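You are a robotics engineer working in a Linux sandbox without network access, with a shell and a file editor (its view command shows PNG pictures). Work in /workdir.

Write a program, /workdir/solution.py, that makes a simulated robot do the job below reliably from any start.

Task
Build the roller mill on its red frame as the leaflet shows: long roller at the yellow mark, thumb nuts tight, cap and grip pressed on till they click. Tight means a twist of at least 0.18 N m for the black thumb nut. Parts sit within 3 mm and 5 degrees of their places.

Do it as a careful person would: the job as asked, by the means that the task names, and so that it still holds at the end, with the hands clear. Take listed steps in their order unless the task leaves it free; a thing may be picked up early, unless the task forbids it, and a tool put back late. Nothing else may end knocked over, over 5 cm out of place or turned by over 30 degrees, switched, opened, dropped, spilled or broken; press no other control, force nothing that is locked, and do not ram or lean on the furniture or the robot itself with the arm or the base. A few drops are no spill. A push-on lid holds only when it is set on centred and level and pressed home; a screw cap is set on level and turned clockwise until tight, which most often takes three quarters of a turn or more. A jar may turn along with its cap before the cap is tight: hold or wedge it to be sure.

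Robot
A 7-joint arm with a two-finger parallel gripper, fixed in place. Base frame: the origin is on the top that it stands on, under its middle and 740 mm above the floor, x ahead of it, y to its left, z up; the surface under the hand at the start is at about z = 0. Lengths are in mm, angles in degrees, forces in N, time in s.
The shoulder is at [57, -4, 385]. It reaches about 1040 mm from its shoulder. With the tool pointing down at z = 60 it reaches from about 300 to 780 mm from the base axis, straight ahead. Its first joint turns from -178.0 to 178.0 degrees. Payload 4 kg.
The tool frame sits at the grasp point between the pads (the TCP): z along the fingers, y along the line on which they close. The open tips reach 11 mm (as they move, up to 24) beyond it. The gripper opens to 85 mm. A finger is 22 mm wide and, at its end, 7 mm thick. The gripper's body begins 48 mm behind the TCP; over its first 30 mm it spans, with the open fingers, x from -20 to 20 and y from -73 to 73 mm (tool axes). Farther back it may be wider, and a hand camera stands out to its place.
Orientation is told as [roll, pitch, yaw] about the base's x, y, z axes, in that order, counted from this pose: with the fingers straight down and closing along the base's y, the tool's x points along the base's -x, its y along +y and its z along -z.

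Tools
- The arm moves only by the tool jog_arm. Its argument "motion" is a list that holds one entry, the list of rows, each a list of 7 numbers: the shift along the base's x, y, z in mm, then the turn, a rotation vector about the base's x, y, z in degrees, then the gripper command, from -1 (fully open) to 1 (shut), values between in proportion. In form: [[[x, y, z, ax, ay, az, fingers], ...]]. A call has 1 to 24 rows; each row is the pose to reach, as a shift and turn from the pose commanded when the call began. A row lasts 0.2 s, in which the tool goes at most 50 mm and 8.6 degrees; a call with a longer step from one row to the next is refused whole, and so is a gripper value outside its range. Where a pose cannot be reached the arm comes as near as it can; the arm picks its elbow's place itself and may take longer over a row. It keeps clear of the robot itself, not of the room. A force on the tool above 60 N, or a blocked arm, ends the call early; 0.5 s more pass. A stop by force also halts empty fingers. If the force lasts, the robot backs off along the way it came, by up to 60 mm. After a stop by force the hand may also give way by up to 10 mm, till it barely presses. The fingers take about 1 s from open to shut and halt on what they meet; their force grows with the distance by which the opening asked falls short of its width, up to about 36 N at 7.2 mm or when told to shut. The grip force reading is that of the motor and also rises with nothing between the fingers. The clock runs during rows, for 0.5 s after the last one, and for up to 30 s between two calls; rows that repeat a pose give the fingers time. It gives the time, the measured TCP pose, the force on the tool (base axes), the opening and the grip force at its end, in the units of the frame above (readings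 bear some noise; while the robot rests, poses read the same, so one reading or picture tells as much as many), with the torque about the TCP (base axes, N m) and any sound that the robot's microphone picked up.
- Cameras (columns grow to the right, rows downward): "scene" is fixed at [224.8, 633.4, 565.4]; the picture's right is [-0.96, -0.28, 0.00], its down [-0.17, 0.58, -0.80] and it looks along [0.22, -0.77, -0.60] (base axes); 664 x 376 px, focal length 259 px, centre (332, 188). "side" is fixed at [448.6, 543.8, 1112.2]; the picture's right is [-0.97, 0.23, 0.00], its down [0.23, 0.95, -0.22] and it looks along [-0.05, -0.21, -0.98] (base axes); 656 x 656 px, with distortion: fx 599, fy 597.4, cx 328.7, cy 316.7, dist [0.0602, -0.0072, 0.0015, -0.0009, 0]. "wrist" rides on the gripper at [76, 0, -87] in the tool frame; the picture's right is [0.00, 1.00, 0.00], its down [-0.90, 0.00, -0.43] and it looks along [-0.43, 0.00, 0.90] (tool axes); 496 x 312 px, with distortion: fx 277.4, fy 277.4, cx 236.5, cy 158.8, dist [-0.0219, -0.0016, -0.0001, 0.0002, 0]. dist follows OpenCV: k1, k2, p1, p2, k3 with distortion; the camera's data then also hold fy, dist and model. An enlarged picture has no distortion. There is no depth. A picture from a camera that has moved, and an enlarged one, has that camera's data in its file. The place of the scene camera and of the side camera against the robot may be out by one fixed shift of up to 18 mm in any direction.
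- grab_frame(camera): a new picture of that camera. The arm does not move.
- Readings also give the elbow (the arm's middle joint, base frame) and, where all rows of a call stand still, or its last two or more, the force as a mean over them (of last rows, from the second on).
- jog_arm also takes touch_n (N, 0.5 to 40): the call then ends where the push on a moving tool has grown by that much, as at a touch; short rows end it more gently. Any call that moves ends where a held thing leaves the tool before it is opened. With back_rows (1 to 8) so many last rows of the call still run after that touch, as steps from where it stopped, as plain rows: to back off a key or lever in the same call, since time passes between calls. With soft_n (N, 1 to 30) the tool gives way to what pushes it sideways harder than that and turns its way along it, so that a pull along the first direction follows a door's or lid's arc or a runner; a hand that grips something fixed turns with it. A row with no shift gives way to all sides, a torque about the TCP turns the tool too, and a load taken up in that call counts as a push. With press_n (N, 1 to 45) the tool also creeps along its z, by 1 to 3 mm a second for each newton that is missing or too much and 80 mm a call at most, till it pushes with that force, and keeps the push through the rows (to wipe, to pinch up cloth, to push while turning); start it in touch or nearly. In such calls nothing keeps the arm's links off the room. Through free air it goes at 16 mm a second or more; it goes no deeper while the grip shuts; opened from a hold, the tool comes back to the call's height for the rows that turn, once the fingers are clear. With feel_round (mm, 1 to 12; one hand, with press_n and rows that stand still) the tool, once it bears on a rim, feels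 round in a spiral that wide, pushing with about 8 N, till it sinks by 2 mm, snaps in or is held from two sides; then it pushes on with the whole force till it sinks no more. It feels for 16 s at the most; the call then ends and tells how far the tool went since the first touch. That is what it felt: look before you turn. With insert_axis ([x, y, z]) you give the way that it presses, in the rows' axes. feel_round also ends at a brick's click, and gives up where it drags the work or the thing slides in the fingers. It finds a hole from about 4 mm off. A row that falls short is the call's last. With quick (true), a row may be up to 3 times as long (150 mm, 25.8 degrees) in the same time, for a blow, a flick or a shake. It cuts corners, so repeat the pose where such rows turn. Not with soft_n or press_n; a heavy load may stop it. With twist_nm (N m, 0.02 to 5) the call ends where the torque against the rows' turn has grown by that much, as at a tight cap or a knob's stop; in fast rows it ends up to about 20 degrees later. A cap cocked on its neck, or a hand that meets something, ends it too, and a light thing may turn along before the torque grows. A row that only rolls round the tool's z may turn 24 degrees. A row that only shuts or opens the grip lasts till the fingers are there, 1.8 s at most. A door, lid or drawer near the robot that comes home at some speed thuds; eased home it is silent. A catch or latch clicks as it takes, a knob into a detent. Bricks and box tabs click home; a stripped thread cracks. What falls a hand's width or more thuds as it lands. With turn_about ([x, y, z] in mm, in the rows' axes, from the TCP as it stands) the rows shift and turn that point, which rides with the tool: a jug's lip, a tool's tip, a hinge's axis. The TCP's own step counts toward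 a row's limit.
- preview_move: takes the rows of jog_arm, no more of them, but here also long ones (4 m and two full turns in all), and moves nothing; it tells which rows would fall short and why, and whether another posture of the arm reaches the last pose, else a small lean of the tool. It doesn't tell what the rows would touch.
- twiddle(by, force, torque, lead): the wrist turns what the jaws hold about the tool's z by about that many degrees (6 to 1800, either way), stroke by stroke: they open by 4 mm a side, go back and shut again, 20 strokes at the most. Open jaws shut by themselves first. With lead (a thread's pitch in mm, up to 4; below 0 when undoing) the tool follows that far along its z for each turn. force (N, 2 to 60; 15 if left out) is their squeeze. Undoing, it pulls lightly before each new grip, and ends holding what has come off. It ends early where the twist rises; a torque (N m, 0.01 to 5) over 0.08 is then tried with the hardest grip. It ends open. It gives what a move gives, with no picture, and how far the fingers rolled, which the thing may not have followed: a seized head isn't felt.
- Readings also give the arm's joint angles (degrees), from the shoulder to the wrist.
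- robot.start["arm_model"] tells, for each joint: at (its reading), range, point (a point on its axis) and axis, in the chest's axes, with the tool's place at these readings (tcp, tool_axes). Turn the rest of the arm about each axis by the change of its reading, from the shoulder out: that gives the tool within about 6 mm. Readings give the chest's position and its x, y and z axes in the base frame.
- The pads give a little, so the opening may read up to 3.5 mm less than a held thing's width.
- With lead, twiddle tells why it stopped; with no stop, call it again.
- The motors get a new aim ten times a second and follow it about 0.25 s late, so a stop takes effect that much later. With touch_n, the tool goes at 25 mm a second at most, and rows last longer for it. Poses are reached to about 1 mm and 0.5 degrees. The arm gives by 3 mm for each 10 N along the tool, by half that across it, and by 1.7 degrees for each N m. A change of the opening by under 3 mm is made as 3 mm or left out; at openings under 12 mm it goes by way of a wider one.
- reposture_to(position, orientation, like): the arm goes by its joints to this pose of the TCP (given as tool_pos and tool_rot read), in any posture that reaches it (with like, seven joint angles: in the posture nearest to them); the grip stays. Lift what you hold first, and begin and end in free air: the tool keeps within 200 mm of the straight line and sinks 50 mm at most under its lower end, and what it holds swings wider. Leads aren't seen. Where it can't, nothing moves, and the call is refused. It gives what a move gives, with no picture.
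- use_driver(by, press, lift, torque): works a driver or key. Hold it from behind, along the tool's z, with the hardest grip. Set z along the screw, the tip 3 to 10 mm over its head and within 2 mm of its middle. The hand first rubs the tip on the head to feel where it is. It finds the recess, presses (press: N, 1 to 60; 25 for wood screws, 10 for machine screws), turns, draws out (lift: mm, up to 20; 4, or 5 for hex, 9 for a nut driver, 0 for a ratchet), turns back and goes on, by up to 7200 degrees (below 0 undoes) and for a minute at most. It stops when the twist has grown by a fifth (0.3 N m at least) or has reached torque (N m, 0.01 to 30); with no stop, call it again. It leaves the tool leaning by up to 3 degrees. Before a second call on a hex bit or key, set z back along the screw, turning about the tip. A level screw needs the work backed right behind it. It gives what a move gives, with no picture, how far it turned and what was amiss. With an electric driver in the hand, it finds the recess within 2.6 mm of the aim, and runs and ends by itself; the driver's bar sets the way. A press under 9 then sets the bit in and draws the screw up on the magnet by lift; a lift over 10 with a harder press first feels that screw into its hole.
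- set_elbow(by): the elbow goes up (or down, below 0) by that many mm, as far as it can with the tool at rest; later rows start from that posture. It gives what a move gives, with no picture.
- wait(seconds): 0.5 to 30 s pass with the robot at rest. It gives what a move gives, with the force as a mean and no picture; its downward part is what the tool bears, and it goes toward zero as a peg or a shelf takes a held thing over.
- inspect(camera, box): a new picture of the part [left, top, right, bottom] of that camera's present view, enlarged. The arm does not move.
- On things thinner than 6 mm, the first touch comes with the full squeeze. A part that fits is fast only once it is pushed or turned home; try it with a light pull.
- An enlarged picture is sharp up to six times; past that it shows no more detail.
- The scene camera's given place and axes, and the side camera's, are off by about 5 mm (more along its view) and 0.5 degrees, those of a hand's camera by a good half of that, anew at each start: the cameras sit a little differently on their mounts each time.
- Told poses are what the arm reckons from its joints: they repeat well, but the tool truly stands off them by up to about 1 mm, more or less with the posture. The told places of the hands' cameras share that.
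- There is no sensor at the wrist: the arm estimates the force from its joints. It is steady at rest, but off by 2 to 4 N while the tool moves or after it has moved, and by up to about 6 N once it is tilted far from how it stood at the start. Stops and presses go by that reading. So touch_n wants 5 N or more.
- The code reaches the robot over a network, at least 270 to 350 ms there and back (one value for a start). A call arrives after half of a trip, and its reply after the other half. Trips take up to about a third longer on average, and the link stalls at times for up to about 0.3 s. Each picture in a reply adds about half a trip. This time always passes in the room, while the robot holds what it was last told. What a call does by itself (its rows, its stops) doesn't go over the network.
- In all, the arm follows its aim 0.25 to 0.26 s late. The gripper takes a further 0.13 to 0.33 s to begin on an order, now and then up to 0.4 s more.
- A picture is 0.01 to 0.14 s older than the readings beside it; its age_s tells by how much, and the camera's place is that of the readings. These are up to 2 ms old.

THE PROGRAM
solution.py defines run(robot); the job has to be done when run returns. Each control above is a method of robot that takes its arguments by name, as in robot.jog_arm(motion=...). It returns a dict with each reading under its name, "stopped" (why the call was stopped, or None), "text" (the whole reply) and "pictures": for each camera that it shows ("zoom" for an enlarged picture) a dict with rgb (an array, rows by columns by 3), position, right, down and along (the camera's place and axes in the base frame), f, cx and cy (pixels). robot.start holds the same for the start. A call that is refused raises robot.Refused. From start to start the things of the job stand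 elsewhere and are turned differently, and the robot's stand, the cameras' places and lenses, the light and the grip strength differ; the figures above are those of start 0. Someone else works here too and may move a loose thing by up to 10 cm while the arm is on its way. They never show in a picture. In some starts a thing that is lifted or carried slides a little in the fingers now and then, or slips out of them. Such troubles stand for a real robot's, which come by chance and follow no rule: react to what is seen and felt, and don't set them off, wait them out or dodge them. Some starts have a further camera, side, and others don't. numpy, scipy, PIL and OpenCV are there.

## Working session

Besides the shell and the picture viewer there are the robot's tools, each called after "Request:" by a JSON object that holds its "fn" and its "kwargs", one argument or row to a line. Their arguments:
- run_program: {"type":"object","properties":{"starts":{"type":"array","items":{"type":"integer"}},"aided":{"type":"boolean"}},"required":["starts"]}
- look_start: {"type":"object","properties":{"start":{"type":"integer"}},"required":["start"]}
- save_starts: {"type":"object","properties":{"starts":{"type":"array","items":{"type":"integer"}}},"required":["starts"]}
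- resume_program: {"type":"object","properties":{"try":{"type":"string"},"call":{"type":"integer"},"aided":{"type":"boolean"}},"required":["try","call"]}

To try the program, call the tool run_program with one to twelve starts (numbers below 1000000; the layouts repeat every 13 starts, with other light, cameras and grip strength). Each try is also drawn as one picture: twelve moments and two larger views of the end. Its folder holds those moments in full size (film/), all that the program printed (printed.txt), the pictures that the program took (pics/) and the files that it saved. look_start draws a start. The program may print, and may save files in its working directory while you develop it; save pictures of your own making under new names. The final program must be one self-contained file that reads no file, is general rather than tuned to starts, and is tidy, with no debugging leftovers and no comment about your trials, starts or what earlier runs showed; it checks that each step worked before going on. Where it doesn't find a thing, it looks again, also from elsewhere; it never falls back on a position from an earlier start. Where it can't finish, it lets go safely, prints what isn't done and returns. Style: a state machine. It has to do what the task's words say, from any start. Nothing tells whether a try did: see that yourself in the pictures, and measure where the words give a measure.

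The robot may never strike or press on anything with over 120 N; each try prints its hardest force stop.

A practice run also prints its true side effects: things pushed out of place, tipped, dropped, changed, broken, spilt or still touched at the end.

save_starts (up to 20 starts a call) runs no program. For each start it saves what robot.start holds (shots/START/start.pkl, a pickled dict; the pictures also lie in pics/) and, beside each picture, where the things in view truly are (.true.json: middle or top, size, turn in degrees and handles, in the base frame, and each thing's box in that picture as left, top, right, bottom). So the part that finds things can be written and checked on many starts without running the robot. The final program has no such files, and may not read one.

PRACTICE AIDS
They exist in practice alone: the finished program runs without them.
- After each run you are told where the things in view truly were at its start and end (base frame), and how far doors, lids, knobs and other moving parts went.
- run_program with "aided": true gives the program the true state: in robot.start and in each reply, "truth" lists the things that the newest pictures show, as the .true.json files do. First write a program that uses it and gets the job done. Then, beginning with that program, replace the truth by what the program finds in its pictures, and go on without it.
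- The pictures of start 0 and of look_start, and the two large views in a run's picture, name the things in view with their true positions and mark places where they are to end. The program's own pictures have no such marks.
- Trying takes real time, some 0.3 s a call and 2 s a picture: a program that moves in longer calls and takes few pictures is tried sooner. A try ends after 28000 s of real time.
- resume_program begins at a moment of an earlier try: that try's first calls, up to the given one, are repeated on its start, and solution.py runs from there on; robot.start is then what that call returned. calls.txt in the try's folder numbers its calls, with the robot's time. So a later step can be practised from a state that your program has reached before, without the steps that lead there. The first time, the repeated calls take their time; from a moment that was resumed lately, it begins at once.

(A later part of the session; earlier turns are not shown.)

```bash
cd /workdir; cat src/d_fit.py src/e_kin.py src/f_world.py
```

```text
# ---------------------------------------------------------------- pictures and edge fitting


class View:
    """An undistorted picture and the pose of its camera (x right, y down, z along)."""

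    def __init__(self, picture, correction):
        axes = np.array([picture["right"], picture["down"], picture["along"]]).T
        self.told = rigid(Rotation.from_matrix(axes).as_matrix(), picture["position"])
        self.correct(correction)
        self.rgb = np.asarray(picture["rgb"], np.float32)
        self.focal, self.centre = picture["f"], np.array([picture["cx"], picture["cy"]]) - 0.5
        self.size = np.array(self.rgb.shape[1::-1])
        self.hand = []  # the fingers, where they are in the picture
        self.fields = {}

    def correct(self, correction):
        self.pose = self.told @ correction
        self.eye = self.pose[:3, 3]
        vars(self).pop("ground", None)

    def two_tone(self, mask):
        """The same view with a mask in place of its picture."""
        view = copy(self)
        view.rgb, view.fields = np.dstack([mask * np.float32(100) + 50] * 3), {}
        return view

    def pixels(self, in_camera):
        return in_camera[:, :2] / np.maximum(in_camera[:, 2:], 1.0) * self.focal + self.centre

    def project(self, points):
        return self.pixels(apply(inverse(self.pose), np.atleast_2d(points)))

    def covers(self, pixels, border=3):
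        return np.all((pixels > border) & (pixels < self.size - 1 - border), axis=-1)

    def on_level(self, pixels, z):
        """The points at this height that pixels show."""
        rays = (np.asarray(pixels) - self.centre) / self.focal @ self.pose[:3, :2].T + self.pose[:3, 2]
        return self.eye + rays * (z - self.eye[2]) / np.minimum(rays[..., 2:], -0.02)

    @cached_property
    def ground(self):
        """For each pixel, the point that it would show of a bare table."""
        return self.on_level(np.dstack(np.meshgrid(*map(np.arange, self.size))), 0.0)

    @cached_property
    def blueness(self):
        """About 0.4 on the table, 0 on grey things, below -0.3 on warm ones."""
        smooth = cv2.GaussianBlur(self.rgb, (0, 0), 0.9) + 10
        return np.log(smooth[..., 2] / smooth[..., 0])

    def covered(self, blockers, grow):
        """The pixels in which these things stand before the table."""
        ground = self.ground[::2, ::2]
        coarse = hidden(blockers, ground.reshape(-1, 3), self.eye, grow).reshape(ground.shape[:2])
        return coarse.repeat(2, 0).repeat(2, 1)[:self.size[1], :self.size[0]]

    def field(self, blur):
        """The colour structure tensor (xx, yy, xy), in units of the picture's grain."""
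        if blur not in self.fields:
            smooth = cv2.GaussianBlur(np.sqrt(self.rgb + 6), (0, 0), blur)
            gx, gy = cv2.Scharr(smooth, -1, 1, 0) / 32, cv2.Scharr(smooth, -1, 0, 1) / 32
            tensor = np.dstack([(gx * gx).sum(2), (gy * gy).sum(2), (gx * gy).sum(2)])
            grain = 6 * np.median(tensor[..., 0] + tensor[..., 1]) + (0.08 / blur) ** 2
            self.fields[blur] = (tensor / grain).astype(np.float32)
        return self.fields[blur]


def sample(image, pixels):
    pixels = np.atleast_3d(pixels.astype(np.float32)) if pixels.ndim == 3 else pixels.astype(np.float32)[:, None]
    return cv2.remap(image, pixels, None, cv2.INTER_LINEAR, borderMode=cv2.BORDER_CONSTANT)


def hidden(blockers, points, eye, grow=0.4):
    """Whether any of the (shape, pose) pairs lies between each point and the eye."""
    covered = np.zeros(len(points), bool)
    for shape, pose in blockers:
        local, own_eye = apply(inverse(pose), points), apply(inverse(pose), eye)
        middle, radius = shape.ball
        rays = unit(local - own_eye)
        near = ~covered & (norm(np.cross(rays, middle - own_eye)) < radius + grow)
        if near.any():
            covered[near] = shape.hides(local[near], own_eye, grow)
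    return covered


def seen_edges(view, shape, in_camera, blockers=()):
    """The shape's unhidden edge points, their pixels and their normals in the picture."""
    points, tangents = shape.edges(inverse(in_camera)[:3, 3])
    pixels = view.pixels(apply(in_camera, points))
    along = unit(view.pixels(apply(in_camera, points + 0.2 * tangents)) - pixels)
    free = view.covers(pixels)
    free[free] = ~hidden([*blockers, *view.hand], apply(view.pose @ in_camera, points[free]), view.eye)
    return points[free], pixels[free], along[free, ::-1] * (1, -1)


def edge_offsets(view, pixels, normals, reach):
    """How far along each normal the likeliest edge lies, and how clear it is (0 to 1)."""
    offsets = np.arange(-np.ceil(2 * reach) - 1, np.ceil(2 * reach) + 1.5, 1.0)
    tensor = sample(view.field(1.0), pixels[:, None] + offsets[:, None] * normals[:, None])
    nx, ny = normals[:, :1], normals[:, 1:]
    across = np.maximum(tensor[..., 0] * nx * nx + tensor[..., 1] * ny * ny + 2 * tensor[..., 2] * nx * ny, 0)
    total = tensor[..., 0] + tensor[..., 1]
    strength = np.sqrt(across)
    before, here, after = strength[:, :-2], strength[:, 1:-1], strength[:, 2:]
    clear = (across / (total + 1) * (across / (total + 1e-6)) ** 3)[:, 1:-1] * ((here >= before) & (here > after))
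    place = offsets[1:-1] + np.clip(0.5 * (before - after) / np.minimum(before - 2 * here + after, -1e-6), -0.5, 0.5)
    best = np.argmax(clear * (here + 1e-6) ** 0.25 * np.exp(-0.5 * (place / reach) ** 2), axis=1)
    rows = np.arange(len(pixels))
    return place[rows, best], clear[rows, best]


def adjust(terms, spread, reaches=(4, 3, 2, 1.5, 1.2, 1, 1)):
    """Finds the parameters that lay models on their edges.

    A term is (view, shape, function from the parameters to the shape's pose in the camera, blockers);
    spread tells how far each parameter may lie from zero. Gives the parameters and each term's match.
    """
    spread = np.asarray(spread, float)
    values, matches = np.zeros(len(spread)), []
    for reach in reaches:
        normal, right, matches = np.diag(spread ** -2.0), -values * spread ** -2.0, []
        for view, shape, place, blockers in terms:
            points, pixels, normals = seen_edges(view, shape, place(values), blockers)
            if len(points) < 8:
                matches.append(0.0)
                continue
            offsets, clear = edge_offsets(view, pixels, normals, reach)
            slopes = np.array([np.sum((view.pixels(apply(place(values + 0.01 * e), points)) - pixels) * normals, 1) / 0.01
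                               for e in np.eye(len(spread))]).T
            weights = clear / (1 + (offsets / (0.7 * reach)) ** 2) ** 2 * min(1, 150 / len(points)) / reach ** 2
            normal += slopes.T @ (slopes * weights[:, None])
            right += slopes.T @ (offsets * weights)
            matches.append(float(np.mean(clear * np.exp(-0.5 * (offsets / 1.2) ** 2))))
        values = values + np.linalg.solve(normal, right)
    return values, matches


def locate(views, shape, pose, spread, blockers=(), reaches=(4, 3, 2, 1.5, 1.2, 1, 1), axes=np.eye(4)):
    """Shifts and turns a pose, along these axes, till the shape fits the pictures. Gives it and its match."""
    pivot = rigid(axes[:3, :3], apply(pose, shape.ball[0]))
    from_pivot = inverse(pivot) @ pose
    terms = [(view, shape, lambda six, to_view=inverse(view.pose) @ pivot: to_view @ nudge(six) @ from_pivot, blockers)
             for view in views]
    six, matches = adjust(terms, np.maximum(spread, 1e-3), reaches)
    return pivot @ nudge(six) @ from_pivot, float(np.mean(matches))


def slide(view, shape, pose, reach, blockers=(), blur=1.6):
    """Slides the shape on its level by up to reach (mm) to where it fits best. Gives the score and the pose."""
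    points, pixels, normals = seen_edges(view, shape, inverse(view.pose) @ pose, blockers)
    if len(pixels) < 12:
        return 0.0, pose
    every = max(1, len(pixels) // 160)
    pixels, normals = pixels[::every], normals[::every]
    stride = max(1, int(blur))
    span = int(min(reach * view.focal / norm(pose[:3, 3] - view.eye), 250) / stride) + 1
    tensor = view.field(blur)[::stride, ::stride]
    total = tensor[..., 0] + tensor[..., 1] + 2
    cosine, sine = (np.pad(part / total, span + 1) for part in (tensor[..., 0] - tensor[..., 1], 2 * tensor[..., 2]))
    score = np.zeros((2 * span + 1, 2 * span + 1), np.float32)
    for (u, v), (nx, ny) in zip(np.rint(pixels / stride).astype(int) + 1, normals.astype(np.float32)):
        window = np.s_[v:v + 2 * span + 1, u:u + 2 * span + 1]
        score += (nx * nx - ny * ny) * cosine[window] + 2 * nx * ny * sine[window]
    v, u = np.unravel_index(np.argmax(score), score.shape)
    middle = apply(pose, points.mean(0))
    moved = view.on_level(view.project(middle)[0] + (np.array([u, v]) - span) * stride, middle[2])
    return float(score[v, u] / len(pixels)), shift(*(moved - middle)) @ pose


# ---------------------------------------------------------------- the arm's kinematics

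SHOULDER = np.array([60.0, 0.0, 385.0])
LINKS = (420.8, 314.4, 309.5)
JOINT_LOW = np.array([-175, -126, -175, 2, -175, -117, -175])
JOINT_HIGH = np.array([120, 126, 175, 145, 175, 117, 175])  # the first joint stops short of the stand's pole
JOINT_SIGNS = np.array([1, 1, -1, 1, -1, 1, -1])
HALF_TURN = np.diag([-1.0, -1.0, 1.0])


def euler(order, *angles):
    return Rotation.from_euler(order, np.stack(np.broadcast_arrays(*angles), -1), degrees=True).as_matrix()


def skeleton(joints):
    """The elbow, the wrist and the tool's pose at these joint angles."""
    q = np.asarray(joints) * JOINT_SIGNS
    upper = euler("ZYZ", *q[:3])
    fore = upper @ euler("YZ", q[3], 0)
    tool = fore @ euler("ZYZ", *q[4:]) @ HALF_TURN
    elbow = SHOULDER + LINKS[0] * upper[:, 2]
    wrist = elbow + LINKS[1] * fore[:, 2]
    return elbow, wrist, rigid(tool, wrist + LINKS[2] * tool[:, 2])


def postures(poses, swivel):
    """Joint angles for each tool pose with the third joint at swivel, and how awkward they are (inf: out of reach)."""
    upper, fore, hand = LINKS
    reach = poses[:, :3, 3] - hand * poses[:, :3, 2] - SHOULDER
    bend = np.arccos(np.clip((norm(reach) ** 2 - upper ** 2 - fore ** 2) / (2 * upper * fore), -1, 1))
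    ahead, aside = fore * np.sin(bend) * np.cos(np.radians(swivel)), -fore * np.sin(bend) * np.sin(np.radians(swivel))
    radius = norm(reach[:, :2])
    level = np.sqrt(np.maximum(radius ** 2 - aside ** 2, 0))
    q1 = wrap(bearing(reach.T) - np.degrees(np.arctan2(aside, level)))
    q2 = np.degrees(np.arctan2(level, reach[:, 2]) - np.arctan2(ahead, upper + fore * np.cos(bend)))
    q4 = np.degrees(bend)
    rest = (euler("ZYZ", q1, q2, -swivel) @ euler("YZ", q4, 0)).transpose(0, 2, 1) @ poses[:, :3, :3] @ HALF_TURN
    sign = np.where(rest[:, 0, 2] < -0.2, -1, 1)
    q5 = np.degrees(np.arctan2(-sign * rest[:, 1, 2], sign * rest[:, 0, 2]))
    q6 = sign * np.degrees(np.arccos(np.clip(rest[:, 2, 2], -1, 1)))
    q7 = np.degrees(np.arctan2(-sign * rest[:, 2, 1], -sign * rest[:, 2, 0]))
    joints = np.stack([q1, q2, np.full(len(poses), swivel), q4, q5, q6, q7], 1)
    room = np.minimum(joints - JOINT_LOW, JOINT_HIGH - joints) - (8, 4, 8, 12, 15, 2, 15)
    strain = (abs(swivel) / 40 + (q5 / 70) ** 2 + (q7 / 110) ** 4 + np.maximum(30 - abs(q6), 0) / 6
              + np.sum(np.maximum(1 - room / 8, 0), axis=1))
    return joints, np.where((room.min(1) > 0) & (level > 60) & (abs(q6) > 12), strain, np.inf)


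# ---------------------------------------------------------------- what is known of the room

FREE_AIR = 18.0  # the room that hand and load keep on their long ways
LINK_RADIUS = 62.0


class World:
    """The things found so far, and the table as far as it has been seen."""

    def __init__(self):
        self.things = [Thing(STAND, np.eye(4), loose=False)]
        self.table = np.zeros((0, 3))  # its outline, anticlockwise
        self.walls = np.zeros((0, 4))
        self.unknown_below = 290.0
        self.add_table(STAND.corners * (1, 1, 0))

    def all(self, kind):
        return [thing for thing in self.things if thing.kind is kind]

    def one(self, kind):
        return next(iter(self.all(kind)), None)

    def loose(self, kind=None):
        return [thing for thing in self.things if thing.loose and kind in (None, thing.kind)]

    def tops(self):
        return self.all(FRAME) + self.all(TRAY)

    def blockers(self, *skip):
        return [(thing.kind.shape, thing.pose) for thing in self.things if thing not in skip]

    def add_table(self, points):
        """Widens the known table. Behind the frame and at both ends, what lies beyond it counts as wall."""
        points = np.vstack([self.table, points])
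        self.table = points[cv2.convexHull(points[:, :2].astype(np.float32), returnPoints=False).ravel()]
        frame = self.one(FRAME)
        if frame:
            along, front = frame.pose[:3, 0] * (1, 1, 0), frame.pose[:3, 1] * (1, 1, 0)
            self.walls = np.array([[*way, -(self.table @ way).min()] for way in (front, along, -along)])

    def inside_table(self, points):
        """How far each point lies within the table's outline."""
        outline = self.table[:, :2].astype(np.float32)
        return np.array([cv2.pointPolygonTest(outline, (float(x), float(y)), True) for x, y, _ in points])

    def level(self, point):
        """The height of the table, the tray or the frame's board under this point."""
        for thing in self.tops():
            tops = [high[2] for low, high in thing.kind.shape.blocks[:2]
                    if np.all(abs(apply(inverse(thing.pose), point)[:2] - (low + high)[:2] / 2) < (high - low)[:2] / 2)]
            if tops:
                return thing.pose[2, 3] + max(tops)
        return 0.0

    def bears(self, thing, level):
        """Whether a thing can rest there, at this level, without being inside another one."""
        under = [self.level(thing.middle + 5 * heading(a)) for a in range(0, 360, 90)]
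        inside = any(other.kind.shape.distance(apply(inverse(other.pose), [thing.middle]))[0] < 0 for other in self.things
                     if norm(other.middle - thing.middle) < norm(other.kind.size))
        return level in under and not inside and self.inside_table([thing.middle])[0] > 3

    def clearance(self, points, skip=(), wary=0.0, enough=FREE_AIR, table=True):
        """How far the points stay from everything; wary adds to the berth of what is not firmly placed."""
        low, high = points.min(0), points.max(0)
        least = min(enough, low[2] - self.unknown_below) if table else enough
        if len(self.walls):
            least = min(least, (points @ self.walls[:, :3].T + self.walls[:, 3]).min() - 15)
        for thing in self.things:
            kind = thing.kind
            berth = kind.berth + (1.5 if thing.loose else 0) + (wary if thing.loose or kind.berth else 0)
            if thing in skip or norm(thing.middle - np.clip(thing.middle, low, high)) > norm(kind.size) / 2 + least + berth:
                continue
            local = apply(inverse(thing.pose), points)
            near = np.all(abs(local - kind.middle) < kind.size / 2 + max(least + berth, 0), axis=1)
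            if near.any():
                least = min(least, kind.shape.distance(local[near]).min() - berth)
        return least

    def links_clear(self, joints):
        elbow, wrist, tool = skeleton(joints)
        ends = (SHOULDER, elbow), (elbow, wrist), (wrist, apply(tool, (0, 0, -220)))
        points = np.vstack([np.linspace(a, b, 9)[2:] for a, b in ends])
        return self.clearance(points, enough=LINK_RADIUS) >= LINK_RADIUS

    def posture(self, *poses):
        """The easiest joint angles for the first pose with which the arm also reaches the others, or None."""
        for swivel in (0, -30, 30, -60, 60, -90, 90):
            joints, strain = postures(np.array(poses), swivel)
            if np.isfinite(strain).all() and np.ptp(joints, axis=0).max() < 70 and all(map(self.links_clear, joints)):
                return joints[0]
        return None


def easiness(poses):
    """For each tool pose, the least strain with which the arm reaches it."""
    return np.min([postures(poses, swivel)[1] for swivel in (0, -30, 30, -60, 60, -90, 90)], axis=0)
```

```bash
cd /workdir; cat src/g_arm.py src/h_find.py
```

```text
# ---------------------------------------------------------------- the arm

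DOWN = np.diag([-1.0, 1.0, -1.0])
WIDE_OPEN = 85.0


class Trouble(Exception):
    """Something did not go as planned; the state machine takes stock and goes on."""


def hand_turn(yaw, lean=0.0):
    """The tool pointing down, leant about the line on which the fingers close; above 0 the camera sinks."""
    return spin(z=yaw) @ spin(y=-lean) @ rigid(DOWN)


class Arm:
    def __init__(self, robot, world):
        self.robot, self.world = robot, world
        self.load = None  # the held thing
        self.hold = None  # its pose in the tool's frame
        self.heard_click = False
        self.read(robot.start)
        self.aim, self.opening = self.pose, self.gap

    def read(self, reply):
        turn = Rotation.from_euler("xyz", reply["tool_rot"], degrees=True).as_matrix()
        self.pose = rigid(turn @ DOWN, reply["tool_pos"])
        self.joints, self.force = np.array(reply["joint angles"]), np.array(reply["wrist_force"])
        self.gap, self.text = reply["finger_gap"], reply["text"]
        self.heard_click |= "click" in self.text
        note("   read", reply["t"], self.pose[:3, 3], "F", self.force, "gap", self.gap, reply["stopped"] or "", extra(self.text))  #D
        if self.load:
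            self.load.pose = self.pose @ self.hold
        return reply["stopped"]

    def jog(self, rows, **options):
        fingers_at = float(np.clip(1 - 2 * self.opening / WIDE_OPEN, -1, 1))
        return self.read(self.robot.jog_arm(motion=[[[*map(float, row), fingers_at] for row in rows]], **options))

    def line(self, goal, pace=25.0, **options):
        """Moves straight, by pace mm a row; tells whether it got there."""
        while True:
            start = self.aim
            move = np.r_[goal[:3, 3] - start[:3, 3], rotvec(goal @ inverse(start))]
            count = int(max(norm(move[:3]) / pace, norm(move[3:]) / min(6, pace))) + 1
            rows = np.outer(np.arange(1, min(count, 24) + 1) / count, move)
            stopped = self.jog(rows, **options)
            self.aim = shift(*rows[-1, :3]) @ turned_about(start, start[:3, 3], spin(*rows[-1, 3:]))
            if stopped or norm((self.pose - self.aim)[:3, 3]) > 5 or norm(rotvec(self.pose @ inverse(self.aim))) > 3:
                self.aim = self.pose
                return False
            if count <= 24:
                return True

    def go(self, goal, pace=25.0, **options):
        if not self.line(goal, pace, **options):
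            raise Trouble("the hand was stopped on its way")

    def grip(self, opening):
        self.opening = opening
        self.jog(np.zeros((4, 6)))

    def outline(self):
        """Points on the hand and its load, in the tool's frame."""
        points = hand_points(round(self.gap))
        return np.vstack([points, apply(self.hold, self.load.kind.shape.skin)]) if self.load else points

    def leg_clear(self, a, b, room):
        points = self.outline()[::2]
        between = np.linspace(a, b, int(norm((b - a) * (1, 1, 1, 1, 0.6, 0.6, 0.2)) / 2) + 3)[1:-1]
        return all(self.world.clearance(apply(skeleton(joints)[2], points), (self.load,)) >= room
                   and self.world.links_clear(joints) for joints in between)

    def routes(self, pose, joints):
        """Ways to a posture, as lists of postures: direct, then over the top, then also by an easy posture."""
        yield [joints]
        ends = (self.pose, self.joints), (pose, joints)
        for by_easy, height in product((False, True), (130, 190, 250, 320, 400, 470)):
            raised = [postures((shift(z=height - end[2, 3]) @ end)[None], q[2]) for end, q in ends if end[2, 3] < height]
            if all(np.isfinite(strain[0]) for _, strain in raised):
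                stops = [q[0] for q, _ in raised]
                if by_easy:
                    way = bearing(unit(self.pose[:2, 3]) + unit(pose[:2, 3]) + unit(self.world.table.mean(0)[:2]))
                    easy = postures((shift(*heading(way) * 470 + UP * height) @ hand_turn(way + 180))[None], 0)[0][0]
                    easy[6] = (self.joints[6] + joints[6]) / 2
                    stops.insert(int(self.pose[2, 3] < height), easy)
                yield stops + [joints]

    def travel(self, pose, joints):
        """Goes by the joints to a pose in free air, on a way that is clear of all known things; tells if there is one."""
        at_ends = [self.world.clearance(apply(end, self.outline()), (self.load,)) for end in (self.pose, pose)]
        room = min(at_ends) - 4
        for route in self.routes(pose, joints):
            legs = list(zip([self.joints] + route, route))
            if all(self.leg_clear(a, b, room) for a, b in legs):
                note("  travel", len(legs), "legs to", pose[:3, 3], joints, "room", room)  #D
                stops = [q for a, b in legs for q in np.linspace(a, b, int(abs(b - a)[:6].max() / 55) + 2)[1:]]
                for stop in stops[:-1]:
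                    self.swing_to(skeleton(stop)[2], stop)
                self.swing_to(pose, joints)
                return True
        note("  no route to", pose[:3, 3], joints)  #D
        return False

    def swing_to(self, pose, joints):
        angles = Rotation.from_matrix(pose[:3, :3] @ DOWN).as_euler("xyz", degrees=True)
        try:
            stopped = self.read(self.robot.reposture_to(position=pose[:3, 3].tolist(), orientation=angles.tolist(),
                                                        like=joints.tolist()))
        except self.robot.Refused as refusal:
            raise Trouble(f"a move was refused: {refusal}") from None
        self.aim = self.pose if stopped else pose
        if stopped:
            raise Trouble("the arm was stopped on its way")


# ---------------------------------------------------------------- the hand camera


class Camera:
    def __init__(self, robot, arm):
        self.robot, self.arm = robot, arm
        self.correction = np.eye(4)  # from the told pose of the camera to its true one
        self.lens = View(robot.start["pictures"]["wrist"], self.correction)
        self.mount = inverse(arm.pose) @ self.lens.told

    def on_hand(self):
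        return self.mount @ self.correction

    def look(self, points=None, margin=0.0, finest=4.5):
        """A picture of all that the camera sees, or of these points, enlarged to at most so many pixels a mm."""
        size = self.lens.size
        middle, zoom = size / 2, 1.0
        if points is not None:
            in_camera = apply(inverse(self.arm.pose @ self.on_hand()), np.atleast_2d(points))
            pixels = np.clip(self.lens.pixels(in_camera), 0, size)
            scale = self.lens.focal / max(in_camera[:, 2].mean(), 60)
            span = np.ptp(pixels, axis=0) + 2 * margin * scale + 1
            middle, zoom = (pixels.min(0) + pixels.max(0)) / 2, np.clip(min(*size / span, finest / scale), 1, 5.95)
        half = size / zoom / 2
        middle = np.clip(middle, half, size - half)
        box = [int(round(edge)) for edge in (*(middle - half), *(middle + half))]
        view = View(self.robot.inspect(camera="wrist", box=box)["pictures"]["zoom"], self.correction)
        view.hand = [(fingers(round(self.arm.gap, 1)), self.arm.pose)]
        keep(view, self.arm)  #D
        return view

    def viewpoints(self, target, distance, slant, facing):
        """Poses and postures from which the camera has the target in plain view, best at this slant and facing."""
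        world = self.arm.world
        options = list(product(range(0, 360, 20), (-55, -40, -25, -12, 0, 15), (1.0, 1.15, 1.35)))
        poses, costs = [], []
        for yaw, lean, farther in options:
            pose = hand_turn(yaw, lean) @ shift(*-apply(self.mount, (0, -0.1 * distance, distance * farther)))
            poses.append(shift(*target) @ pose)
            costs.append(abs(abs(lean + 25) - slant) / 12 + 8 * (farther - 1) + (lean < -30)
                         + (0 if facing is None else abs(wrap(yaw - facing)) / 15))
        poses = np.array(poses)
        costs = np.array(costs) + easiness(poses) + norm(rotvec_between(poses, self.arm.pose)) / 180
        around = np.asarray(target) + [(0, 0, 10), (25, 0, 10), (-25, 0, 10), (0, 25, 10), (0, -25, 10)]
        tall = [(thing.kind.shape, thing.pose) for thing in world.things if thing.kind.berth]
        for pose in poses[np.argsort(costs)[:np.isfinite(costs).sum()]]:
            if (not hidden(tall, around, apply(pose, CAMERA_ON_HAND)).any()
                    and world.clearance(apply(pose, self.arm.outline()), (self.arm.load,)) >= FREE_AIR):
                joints = world.posture(pose)
                if joints is not None:
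                    yield pose, joints

    def go_see(self, target, distance, slant=0.0, facing=None):
        """Takes the camera to a viewpoint; tells whether there was one."""
        return any(self.arm.travel(*place) for place in islice(self.viewpoints(target, distance, slant, facing), 5))


# ---------------------------------------------------------------- finding things

SURVEY_DISTANCE = 460.0
GOOD_MATCH = 0.4  # the share of a model's edges that the picture has to show
ON_TOP = (3, 3, 0.1, 0, 0, 4)  # how far a resting thing may be from where it is thought to be
COARSE = (8, 6, 4, 3, 2, 1.5, 1.2, 1, 1)


def opened(mask, size):
    return cv2.morphologyEx(mask.astype(np.uint8), cv2.MORPH_OPEN, np.ones((size, size), np.uint8)) > 0


def patches(mask):
    """The connected patches of a mask, largest first."""
    count, labels, stats, _ = cv2.connectedComponentsWithStats(mask.astype(np.uint8))
    return [labels == k for k in sorted(range(1, count), key=lambda k: -stats[k, cv2.CC_STAT_AREA])[:40]]


def silhouette(view, shape, pose):
    mask = np.zeros(view.size[::-1], np.uint8)
    for hull in shape.hulls:
        cv2.fillConvexPoly(mask, cv2.convexHull(np.rint(view.project(apply(pose, hull))).astype(np.int32)), 1)
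    return mask > 0


def lies(kind, tilt):
    """The turns about the upright at which a resting thing has to be tried."""
    period = kind.period if tilt in (0, 180) else 360
    return steps(0, period, np.clip(420 / norm(kind.size), 3, 14))[:-1] if period else [0]


def recognise(view, pixel, reach, kinds, world):
    """The things that may rest within reach (mm) of what a pixel shows, as (score, thing), best first."""
    blockers, found = world.blockers(), []
    free = ~view.covered(blockers + view.hand, 0) | view.covered([(t.kind.shape, t.pose) for t in world.tops()], 0)
    for kind, tilt in [(kind, tilt) for kind in kinds for tilt in kind.tilts]:
        rest = kind.resting(tilt)
        height = apply(rest, kind.middle)[2]
        levels = {world.level(view.on_level(pixel, height + 14) + reach * heading(a)) for a in range(0, 360, 45)}
        slid = []
        for level, yaw in product(levels | {0.0}, lies(kind, tilt)):
            pose = shift(*view.on_level(pixel, level + height) - UP * height) @ spin(z=yaw) @ rest
            score, pose = slide(view, kind.shape, pose, reach + 0.25 * norm(kind.size), blur=2.0)
            if world.bears(Thing(kind, pose), level):
                slid.append((score, pose))
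        for _, pose in sorted(slid, key=lambda pair: -pair[0])[:3]:
            pose, match = locate([view], kind.shape, pose, (2, 2, 0.5, 0, 0, 6), blockers)
            mask = silhouette(view, kind.shape, pose)
            inner = view.blueness[mask & free]
            if len(inner) > 0.45 * mask.sum() and view.covers(view.project(apply(pose, kind.corners)), -5).all():
                coloured = np.mean(inner < -0.2) if kind.warm else np.mean(inner > -0.3)
                solid = 1 if kind in MIRRORS else np.mean(inner < 0.3)
                score = match * min(1, coloured + 0.25) * min(1, solid + 0.25) * (1 if tilt < 180 else 0.92)
                found.append((score, Thing(kind, pose)))
    return sorted(found, key=lambda pair: -pair[0])


class Finder:
    def __init__(self, robot, world, arm, camera):
        self.robot, self.world, self.arm, self.camera = robot, world, arm, camera
        self.blue = 0.4  # the table's blueness

    def table_in_scene(self):
        """The middle of the table within the arm's reach, as the fixed camera shows it."""
        view = View(self.robot.start["pictures"]["scene"], np.eye(4))
        points = view.ground[opened(view.blueness > 0.22, 5) & ~view.covered(self.world.blockers(), 25)]
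        cells = np.unique(np.rint(points[abs(norm(points) - 520) < 220] / 30), axis=0) * 30
        return cells.mean(0) if len(cells) else self.arm.pose[:3, 3] * (1, 1, 0)

    def overview(self):
        """A wide picture, which also tells how far the table reaches."""
        view = self.camera.look()
        free = ~view.covered(view.hand + self.world.blockers(), 5) & (norm(view.ground - view.eye) < 1200)
        blue = view.blueness[free & (view.blueness > 0.2)]
        if len(blue) > 10000:
            self.blue = float(np.median(blue))
        for patch in patches(opened(free & (view.blueness > 0.65 * self.blue), 5)):
            if patch.sum() > 1500:
                self.world.add_table(view.ground[patch])
        return view

    def unexplained(self, view, odd):
        """Those of the odd pixels that lie within the table's outline and show no known thing."""
        ground = view.ground[::2, ::2]
        outline = self.world.table[:, :2]
        inside = np.ones(ground.shape[:2], bool)
        for a, b in zip(outline, np.roll(outline, -1, axis=0)):
            inside &= (ground[..., :2] - a) @ unit((a[1] - b[1], b[0] - a[0])) > 5
        return opened(odd & inside.repeat(2, 0).repeat(2, 1) & ~view.covered(view.hand + self.world.blockers(), 3.5), 3)

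    def survey(self, focus, study, done, slant=8.0):
        """Looks over the table, from the focus outward, and studies each picture until done() holds."""
        grid = np.array([(x, y, 0.0) for x, y in product(range(-870, 900, 30), repeat=2) if np.hypot(x, y) < 920])
        target = focus * (1, 1, 0)
        for _ in range(16):
            if done():
                break
            grid = grid[norm(grid - target) > 45]
            if self.camera.go_see(target, SURVEY_DISTANCE, slant):
                view = self.overview()
                study(view)
                screens = view.hand + self.world.blockers(*self.world.loose(), *self.world.tops())
                grid = grid[~view.covers(view.project(grid), 30) | (norm(grid - view.eye) > 650)
                            | hidden(screens, grid, view.eye, 8)]
            todo = grid[self.world.inside_table(grid) > 10]
            todo = todo[~hidden([(STAND.shape, np.eye(4))], todo, (0, 0, 1e5))]
            if not len(todo):
                break
            target = todo[np.argmax((norm(todo[:, None] - todo) < 160) @ np.exp(-norm(todo - focus) / 250))]
        return done()

    def find_parts(self, view, kinds):
        """Recognises what stands out from the table in a wide picture."""
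        tensor = view.field(1.0)
        edgy = cv2.dilate(np.uint8(tensor[..., 0] + tensor[..., 1] > 5), np.ones((5, 5), np.uint8)) > 0
        level = cv2.morphologyEx(cv2.GaussianBlur(view.blueness, (0, 0), 2), cv2.MORPH_CLOSE, np.ones((25, 25), np.uint8))
        odd = edgy & (view.blueness < np.maximum(0.25 * self.blue, np.minimum(level, self.blue) - 0.14))
        cut_off = view.covered(view.hand, 7) | ~np.pad(np.ones(view.size[::-1] - 8, bool), 4)
        for _ in range(30):
            patch = next(iter(patches(self.unexplained(view, odd))), None)
            if patch is None:
                return
            points = view.on_level(np.argwhere(patch)[:, ::-1], 10)
            area = patch.sum() * (norm(points.mean(0) - view.eye) / view.focal) ** 2
            if area < 90:
                return
            warm = np.mean(view.blueness[patch] < -0.25)
            likely = [kind for kind in kinds if (warm > 0.15 if kind.warm else warm < 0.7)]
            if (area > 16000 or np.any(patch & cut_off) or norm(points.mean(0)) > 930
                    or not self.identify(points, likely)):
                odd &= ~patch

    def identify(self, points, kinds):
        """Looks closely at the place of these points and adds the thing that rests there, if any."""
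        found, reach = [], 0.5 * norm(np.ptp(points, axis=0))
        for small, margin in ((True, 22), (False, 72)):
            sized = [kind for kind in kinds if (kind.size.max() < 50) == small]
            if sized and not (found and found[0][0] > 0.55):
                view = self.camera.look(points, margin)
                found += recognise(view, view.project(points.mean(0))[0], reach, sized, self.world)
                found.sort(key=lambda pair: -pair[0])
        note("  identify", view.number if kinds else None, points.mean(0), [(t.kind.name, round(t.tilt), round(float(s), 2)) for s, t in found[:9:2]])  #D
        if not found or found[0][0] < GOOD_MATCH:
            return False
        thing = found[0][1]
        if thing.kind in SHAFT_ENDS and thing.tilt < 10:
            ends = {kind: self.shaft_end(Thing(kind, thing.pose), (1, 1, 0.5, 0, 0, 6))[1] for kind in SHAFT_ENDS}
            thing.kind = max(ends, key=ends.get)
            note("    ends", list(ends.values()))  #D
        self.world.things.append(thing)
        note("found", thing.kind.name, thing.middle, thing.tilt)  #D
        return True

    def search_tops(self, kinds):
        """Looks for parts that rest on the frame or the tray, where no blue lies behind them."""
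        for top in self.world.tops():
            if self.camera.go_see(top.pose[:3, 3], SURVEY_DISTANCE, 12):
                low, high = top.kind.shape.blocks[0]
                for x, y in product(steps(low[0] + 20, high[0] - 20, 60), steps(low[1] + 20, high[1] - 20, 60)):
                    corners = apply(top.pose, [(x - 25, y - 25, high[2] + 10), (x + 25, y + 25, high[2] + 10)])
                    if kinds():
                        self.identify(corners, kinds())

    def shaft_end(self, roller, spread, skip=()):
        """The pose of a standing roller as the hexagon of its shaft shows it, and the match."""
        shape = SHAFT_ENDS[roller.kind]
        view = self.camera.look(apply(roller.pose, shape.points), 6, 7)
        blockers = self.world.blockers(roller, *skip)
        return max((locate([view], shape, roller.pose @ spin(z=yaw), spread, blockers, COARSE[1:])
                    for yaw in range(-30, 30, 10)), key=lambda pair: pair[1])

    def refit(self, thing, spread=ON_TOP):
        """Looks at a thing again and corrects its pose; tells whether it is still there."""
        shape, blockers = thing.kind.shape, self.world.blockers(thing)
        view = self.camera.look(thing.corners, 12)
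        starts = [thing.pose] + [slide(view, shape, thing.pose @ spin(z=yaw), 9, blockers, 2.0)[1]
                                 for yaw in (range(-30, 30, 10) if thing.kind is GEAR else [0])]
        pose, match = max((locate([view], shape, start, spread, blockers, COARSE[1:]) for start in starts),
                          key=lambda pair: pair[1])
        note("  refit", view.number, thing.kind.name, "match", match, "by", apply(pose, thing.kind.middle) - thing.middle, rotvec(pose @ inverse(thing.pose)))  #D
        if match >= GOOD_MATCH:
            thing.pose = pose
        return match >= GOOD_MATCH

    def find_board(self, kind, view):
        """Looks for the frame or the tray among the large warm patches of a picture."""
        found = []
        for patch in patches(self.unexplained(view, view.blueness < -0.3))[:3]:
            spot = view.on_level(np.argwhere(patch)[:, ::-1].mean(0), 25) * (1, 1, 0)
            if patch.sum() * (norm(spot - view.eye) / view.focal) ** 2 > 9000:
                slid = [slide(view, kind.shape, shift(*spot) @ spin(z=yaw), 90) for yaw in range(0, 360, 3)]
                for _, pose in sorted(slid, key=lambda pair: -pair[0])[:6]:
                    pose = slide(view, kind.shape, pose, 10)[1]
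                    found.append(locate([view], kind.shape, pose, (5, 5, 5, 0, 0, 3)))
        pose, match = max(found, key=lambda pair: pair[1], default=(None, 0))
        note("board", kind.name, sorted(round(m, 2) for _, m in found))  #D
        if match < 0.4 or not view.covers(view.project(pose[:3, 3]), 30)[0]:
            return None
        close = self.camera.look(apply(pose, kind.corners), 8)
        turns = [locate([close], kind.shape, pose @ spin(z=yaw), (5, 5, 5, 0, 0, 2), reaches=COARSE) for yaw in (0, 180)]
        if kind is FRAME:
            colours = [sample(close.rgb, close.project(apply(pose, MARK)))[:, 0].mean(0) + 10 for pose, _ in turns]
            pose, match = turns[int(np.argmax([green / blue for _, green, blue in colours]))]
        else:
            pose, match = max(turns, key=lambda pair: pair[1])
        note("  close", pose[:3, 3], bearing(pose[:3, 0]), [m for _, m in turns])  #D
        if match < 0.35:
            return None
        self.world.things.append(Thing(kind, pose, loose=False))
        return self.world.things[-1]

    def calibrate(self):
        """Finds how the camera sits on the hand, from the finger pads and from the frame seen from all sides.

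        Gives the wide pictures that were taken on the way.
        """
        frame, camera, arm = self.world.one(FRAME), self.camera, self.arm
        pads, frames, wide = [], [], []
        for opening in (66, 24):
            arm.grip(opening)
            shape = pad_sides(arm.gap)
            pads.append([(camera.look(), shape), (camera.look(apply(arm.pose, shape.points), 10), shape)])
            for view, _ in pads[-1]:
                view.hand = []
        arm.grip(WIDE_OPEN)
        for turn in (0, 90, 180, 270):
            if camera.go_see(frame.pose[:3, 3], SURVEY_DISTANCE, 25, bearing(frame.pose[:3, 0]) + turn):
                wide.append(self.overview())
                frames.append([(wide[-1], FRAME.shape), (camera.look(frame.corners, 10), FRAME.shape)])
        camera.correction, frame.pose, match = mounting(pads, frames, camera.mount, frame.pose)
        if match < 0.3:
            raise Trouble("the camera could not be calibrated")
        for view in wide:
            view.correct(camera.correction)
        return wide

    def find_leaflet(self, views):
        """Finds the leaflet behind the frame by its outline against the table."""
        frame = self.world.one(FRAME).pose
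        outlines = [view.two_tone(view.blueness > 0.45 * self.blue) for view in views]
        front = max(outlines, key=lambda view: -view.pose[:3, 2] @ frame[:3, 1])
        seeds = [frame @ shift(x, y) @ spin(z=yaw) @ spin(x=LEAFLET_LEAN)
                 for x, y, yaw in product(range(-160, 161, 80), range(-300, -130, 40), range(-18, 19, 3))]
        slid = sorted((slide(front, LEAFLET.shape, seed, 45, blur=2.5) for seed in seeds), key=lambda pair: -pair[0])
        found = [locate(outlines, LEAFLET.shape, pose, (20, 20, 0, 1, 0, 4), self.world.blockers(), COARSE, frame)
                 for _, pose in slid[:8]]
        pose, match = max(found, key=lambda pair: pair[1])
        note("leaflet", (inverse(frame) @ pose)[:3, 3], rotvec(inverse(frame) @ pose), [round(m, 2) for _, m in found])  #D
        if match > 0.15:
            self.world.things.append(Thing(LEAFLET, pose, loose=False))


def mounting(pads, frames, mount, frame_pose):
    """The camera's correction and the frame's pose that agree best with these (wide, enlarged) pairs of pictures."""
    def on_hand(correction):
        return lambda values: inverse(mount @ correction @ nudge(values[:6]))

    def on_table(told, k):
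        return lambda values: (inverse(told @ correction @ nudge(values[:6]))
                               @ shift(*values[12 + 3 * k:15 + 3 * k]) @ frame_pose @ nudge(values[6:12]))

    tries = []
    for start in product((-6, -3, 0, 3, 6), (-4.5, -1.5, 1.5, 4.5), (-9, -4.5, 0, 4.5, 9)):
        values, matches = adjust([(*wide, on_hand(shift(*start)), ()) for wide, _ in pads], [3, 3, 3, 0.02, 0.02, 0.05])
        tries.append((np.mean(matches), shift(*start) @ nudge(values)))
    correction = max(tries, key=lambda pair: pair[0])[1]
    note("pads", sorted(round(m, 2) for m, _ in tries)[::-1], correction[:3, 3])  #D
    spread = np.array([0, 0, 0, 0, 0, 0, 6, 6, 6, 0.05, 0.05, 1] + [0.5] * 3 * len(frames)) + 1e-3
    for which, reaches in ((0, COARSE), (0, COARSE[4:]), (1, COARSE[3:])):
        terms = [(*pair[which], on_hand(correction), ()) for pair in pads]
        terms += [(*pair[which], on_table(pair[which][0].told, k), ()) for k, pair in enumerate(frames)]
        values, matches = adjust(terms, spread, reaches)
        correction, frame_pose = correction @ nudge(values[:6]), frame_pose @ nudge(values[6:12])
        spread[:6] = 1, 1, 1, 0.3, 0.3, 0.3
        note("mounting", correction[:3, 3], rotvec(correction), frame_pose[:3, 3], rotvec(frame_pose), np.array(matches), values[12:])  #D
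    return correction, frame_pose, min(np.mean(matches[:len(pads)]), np.mean(matches[len(pads):]))
```

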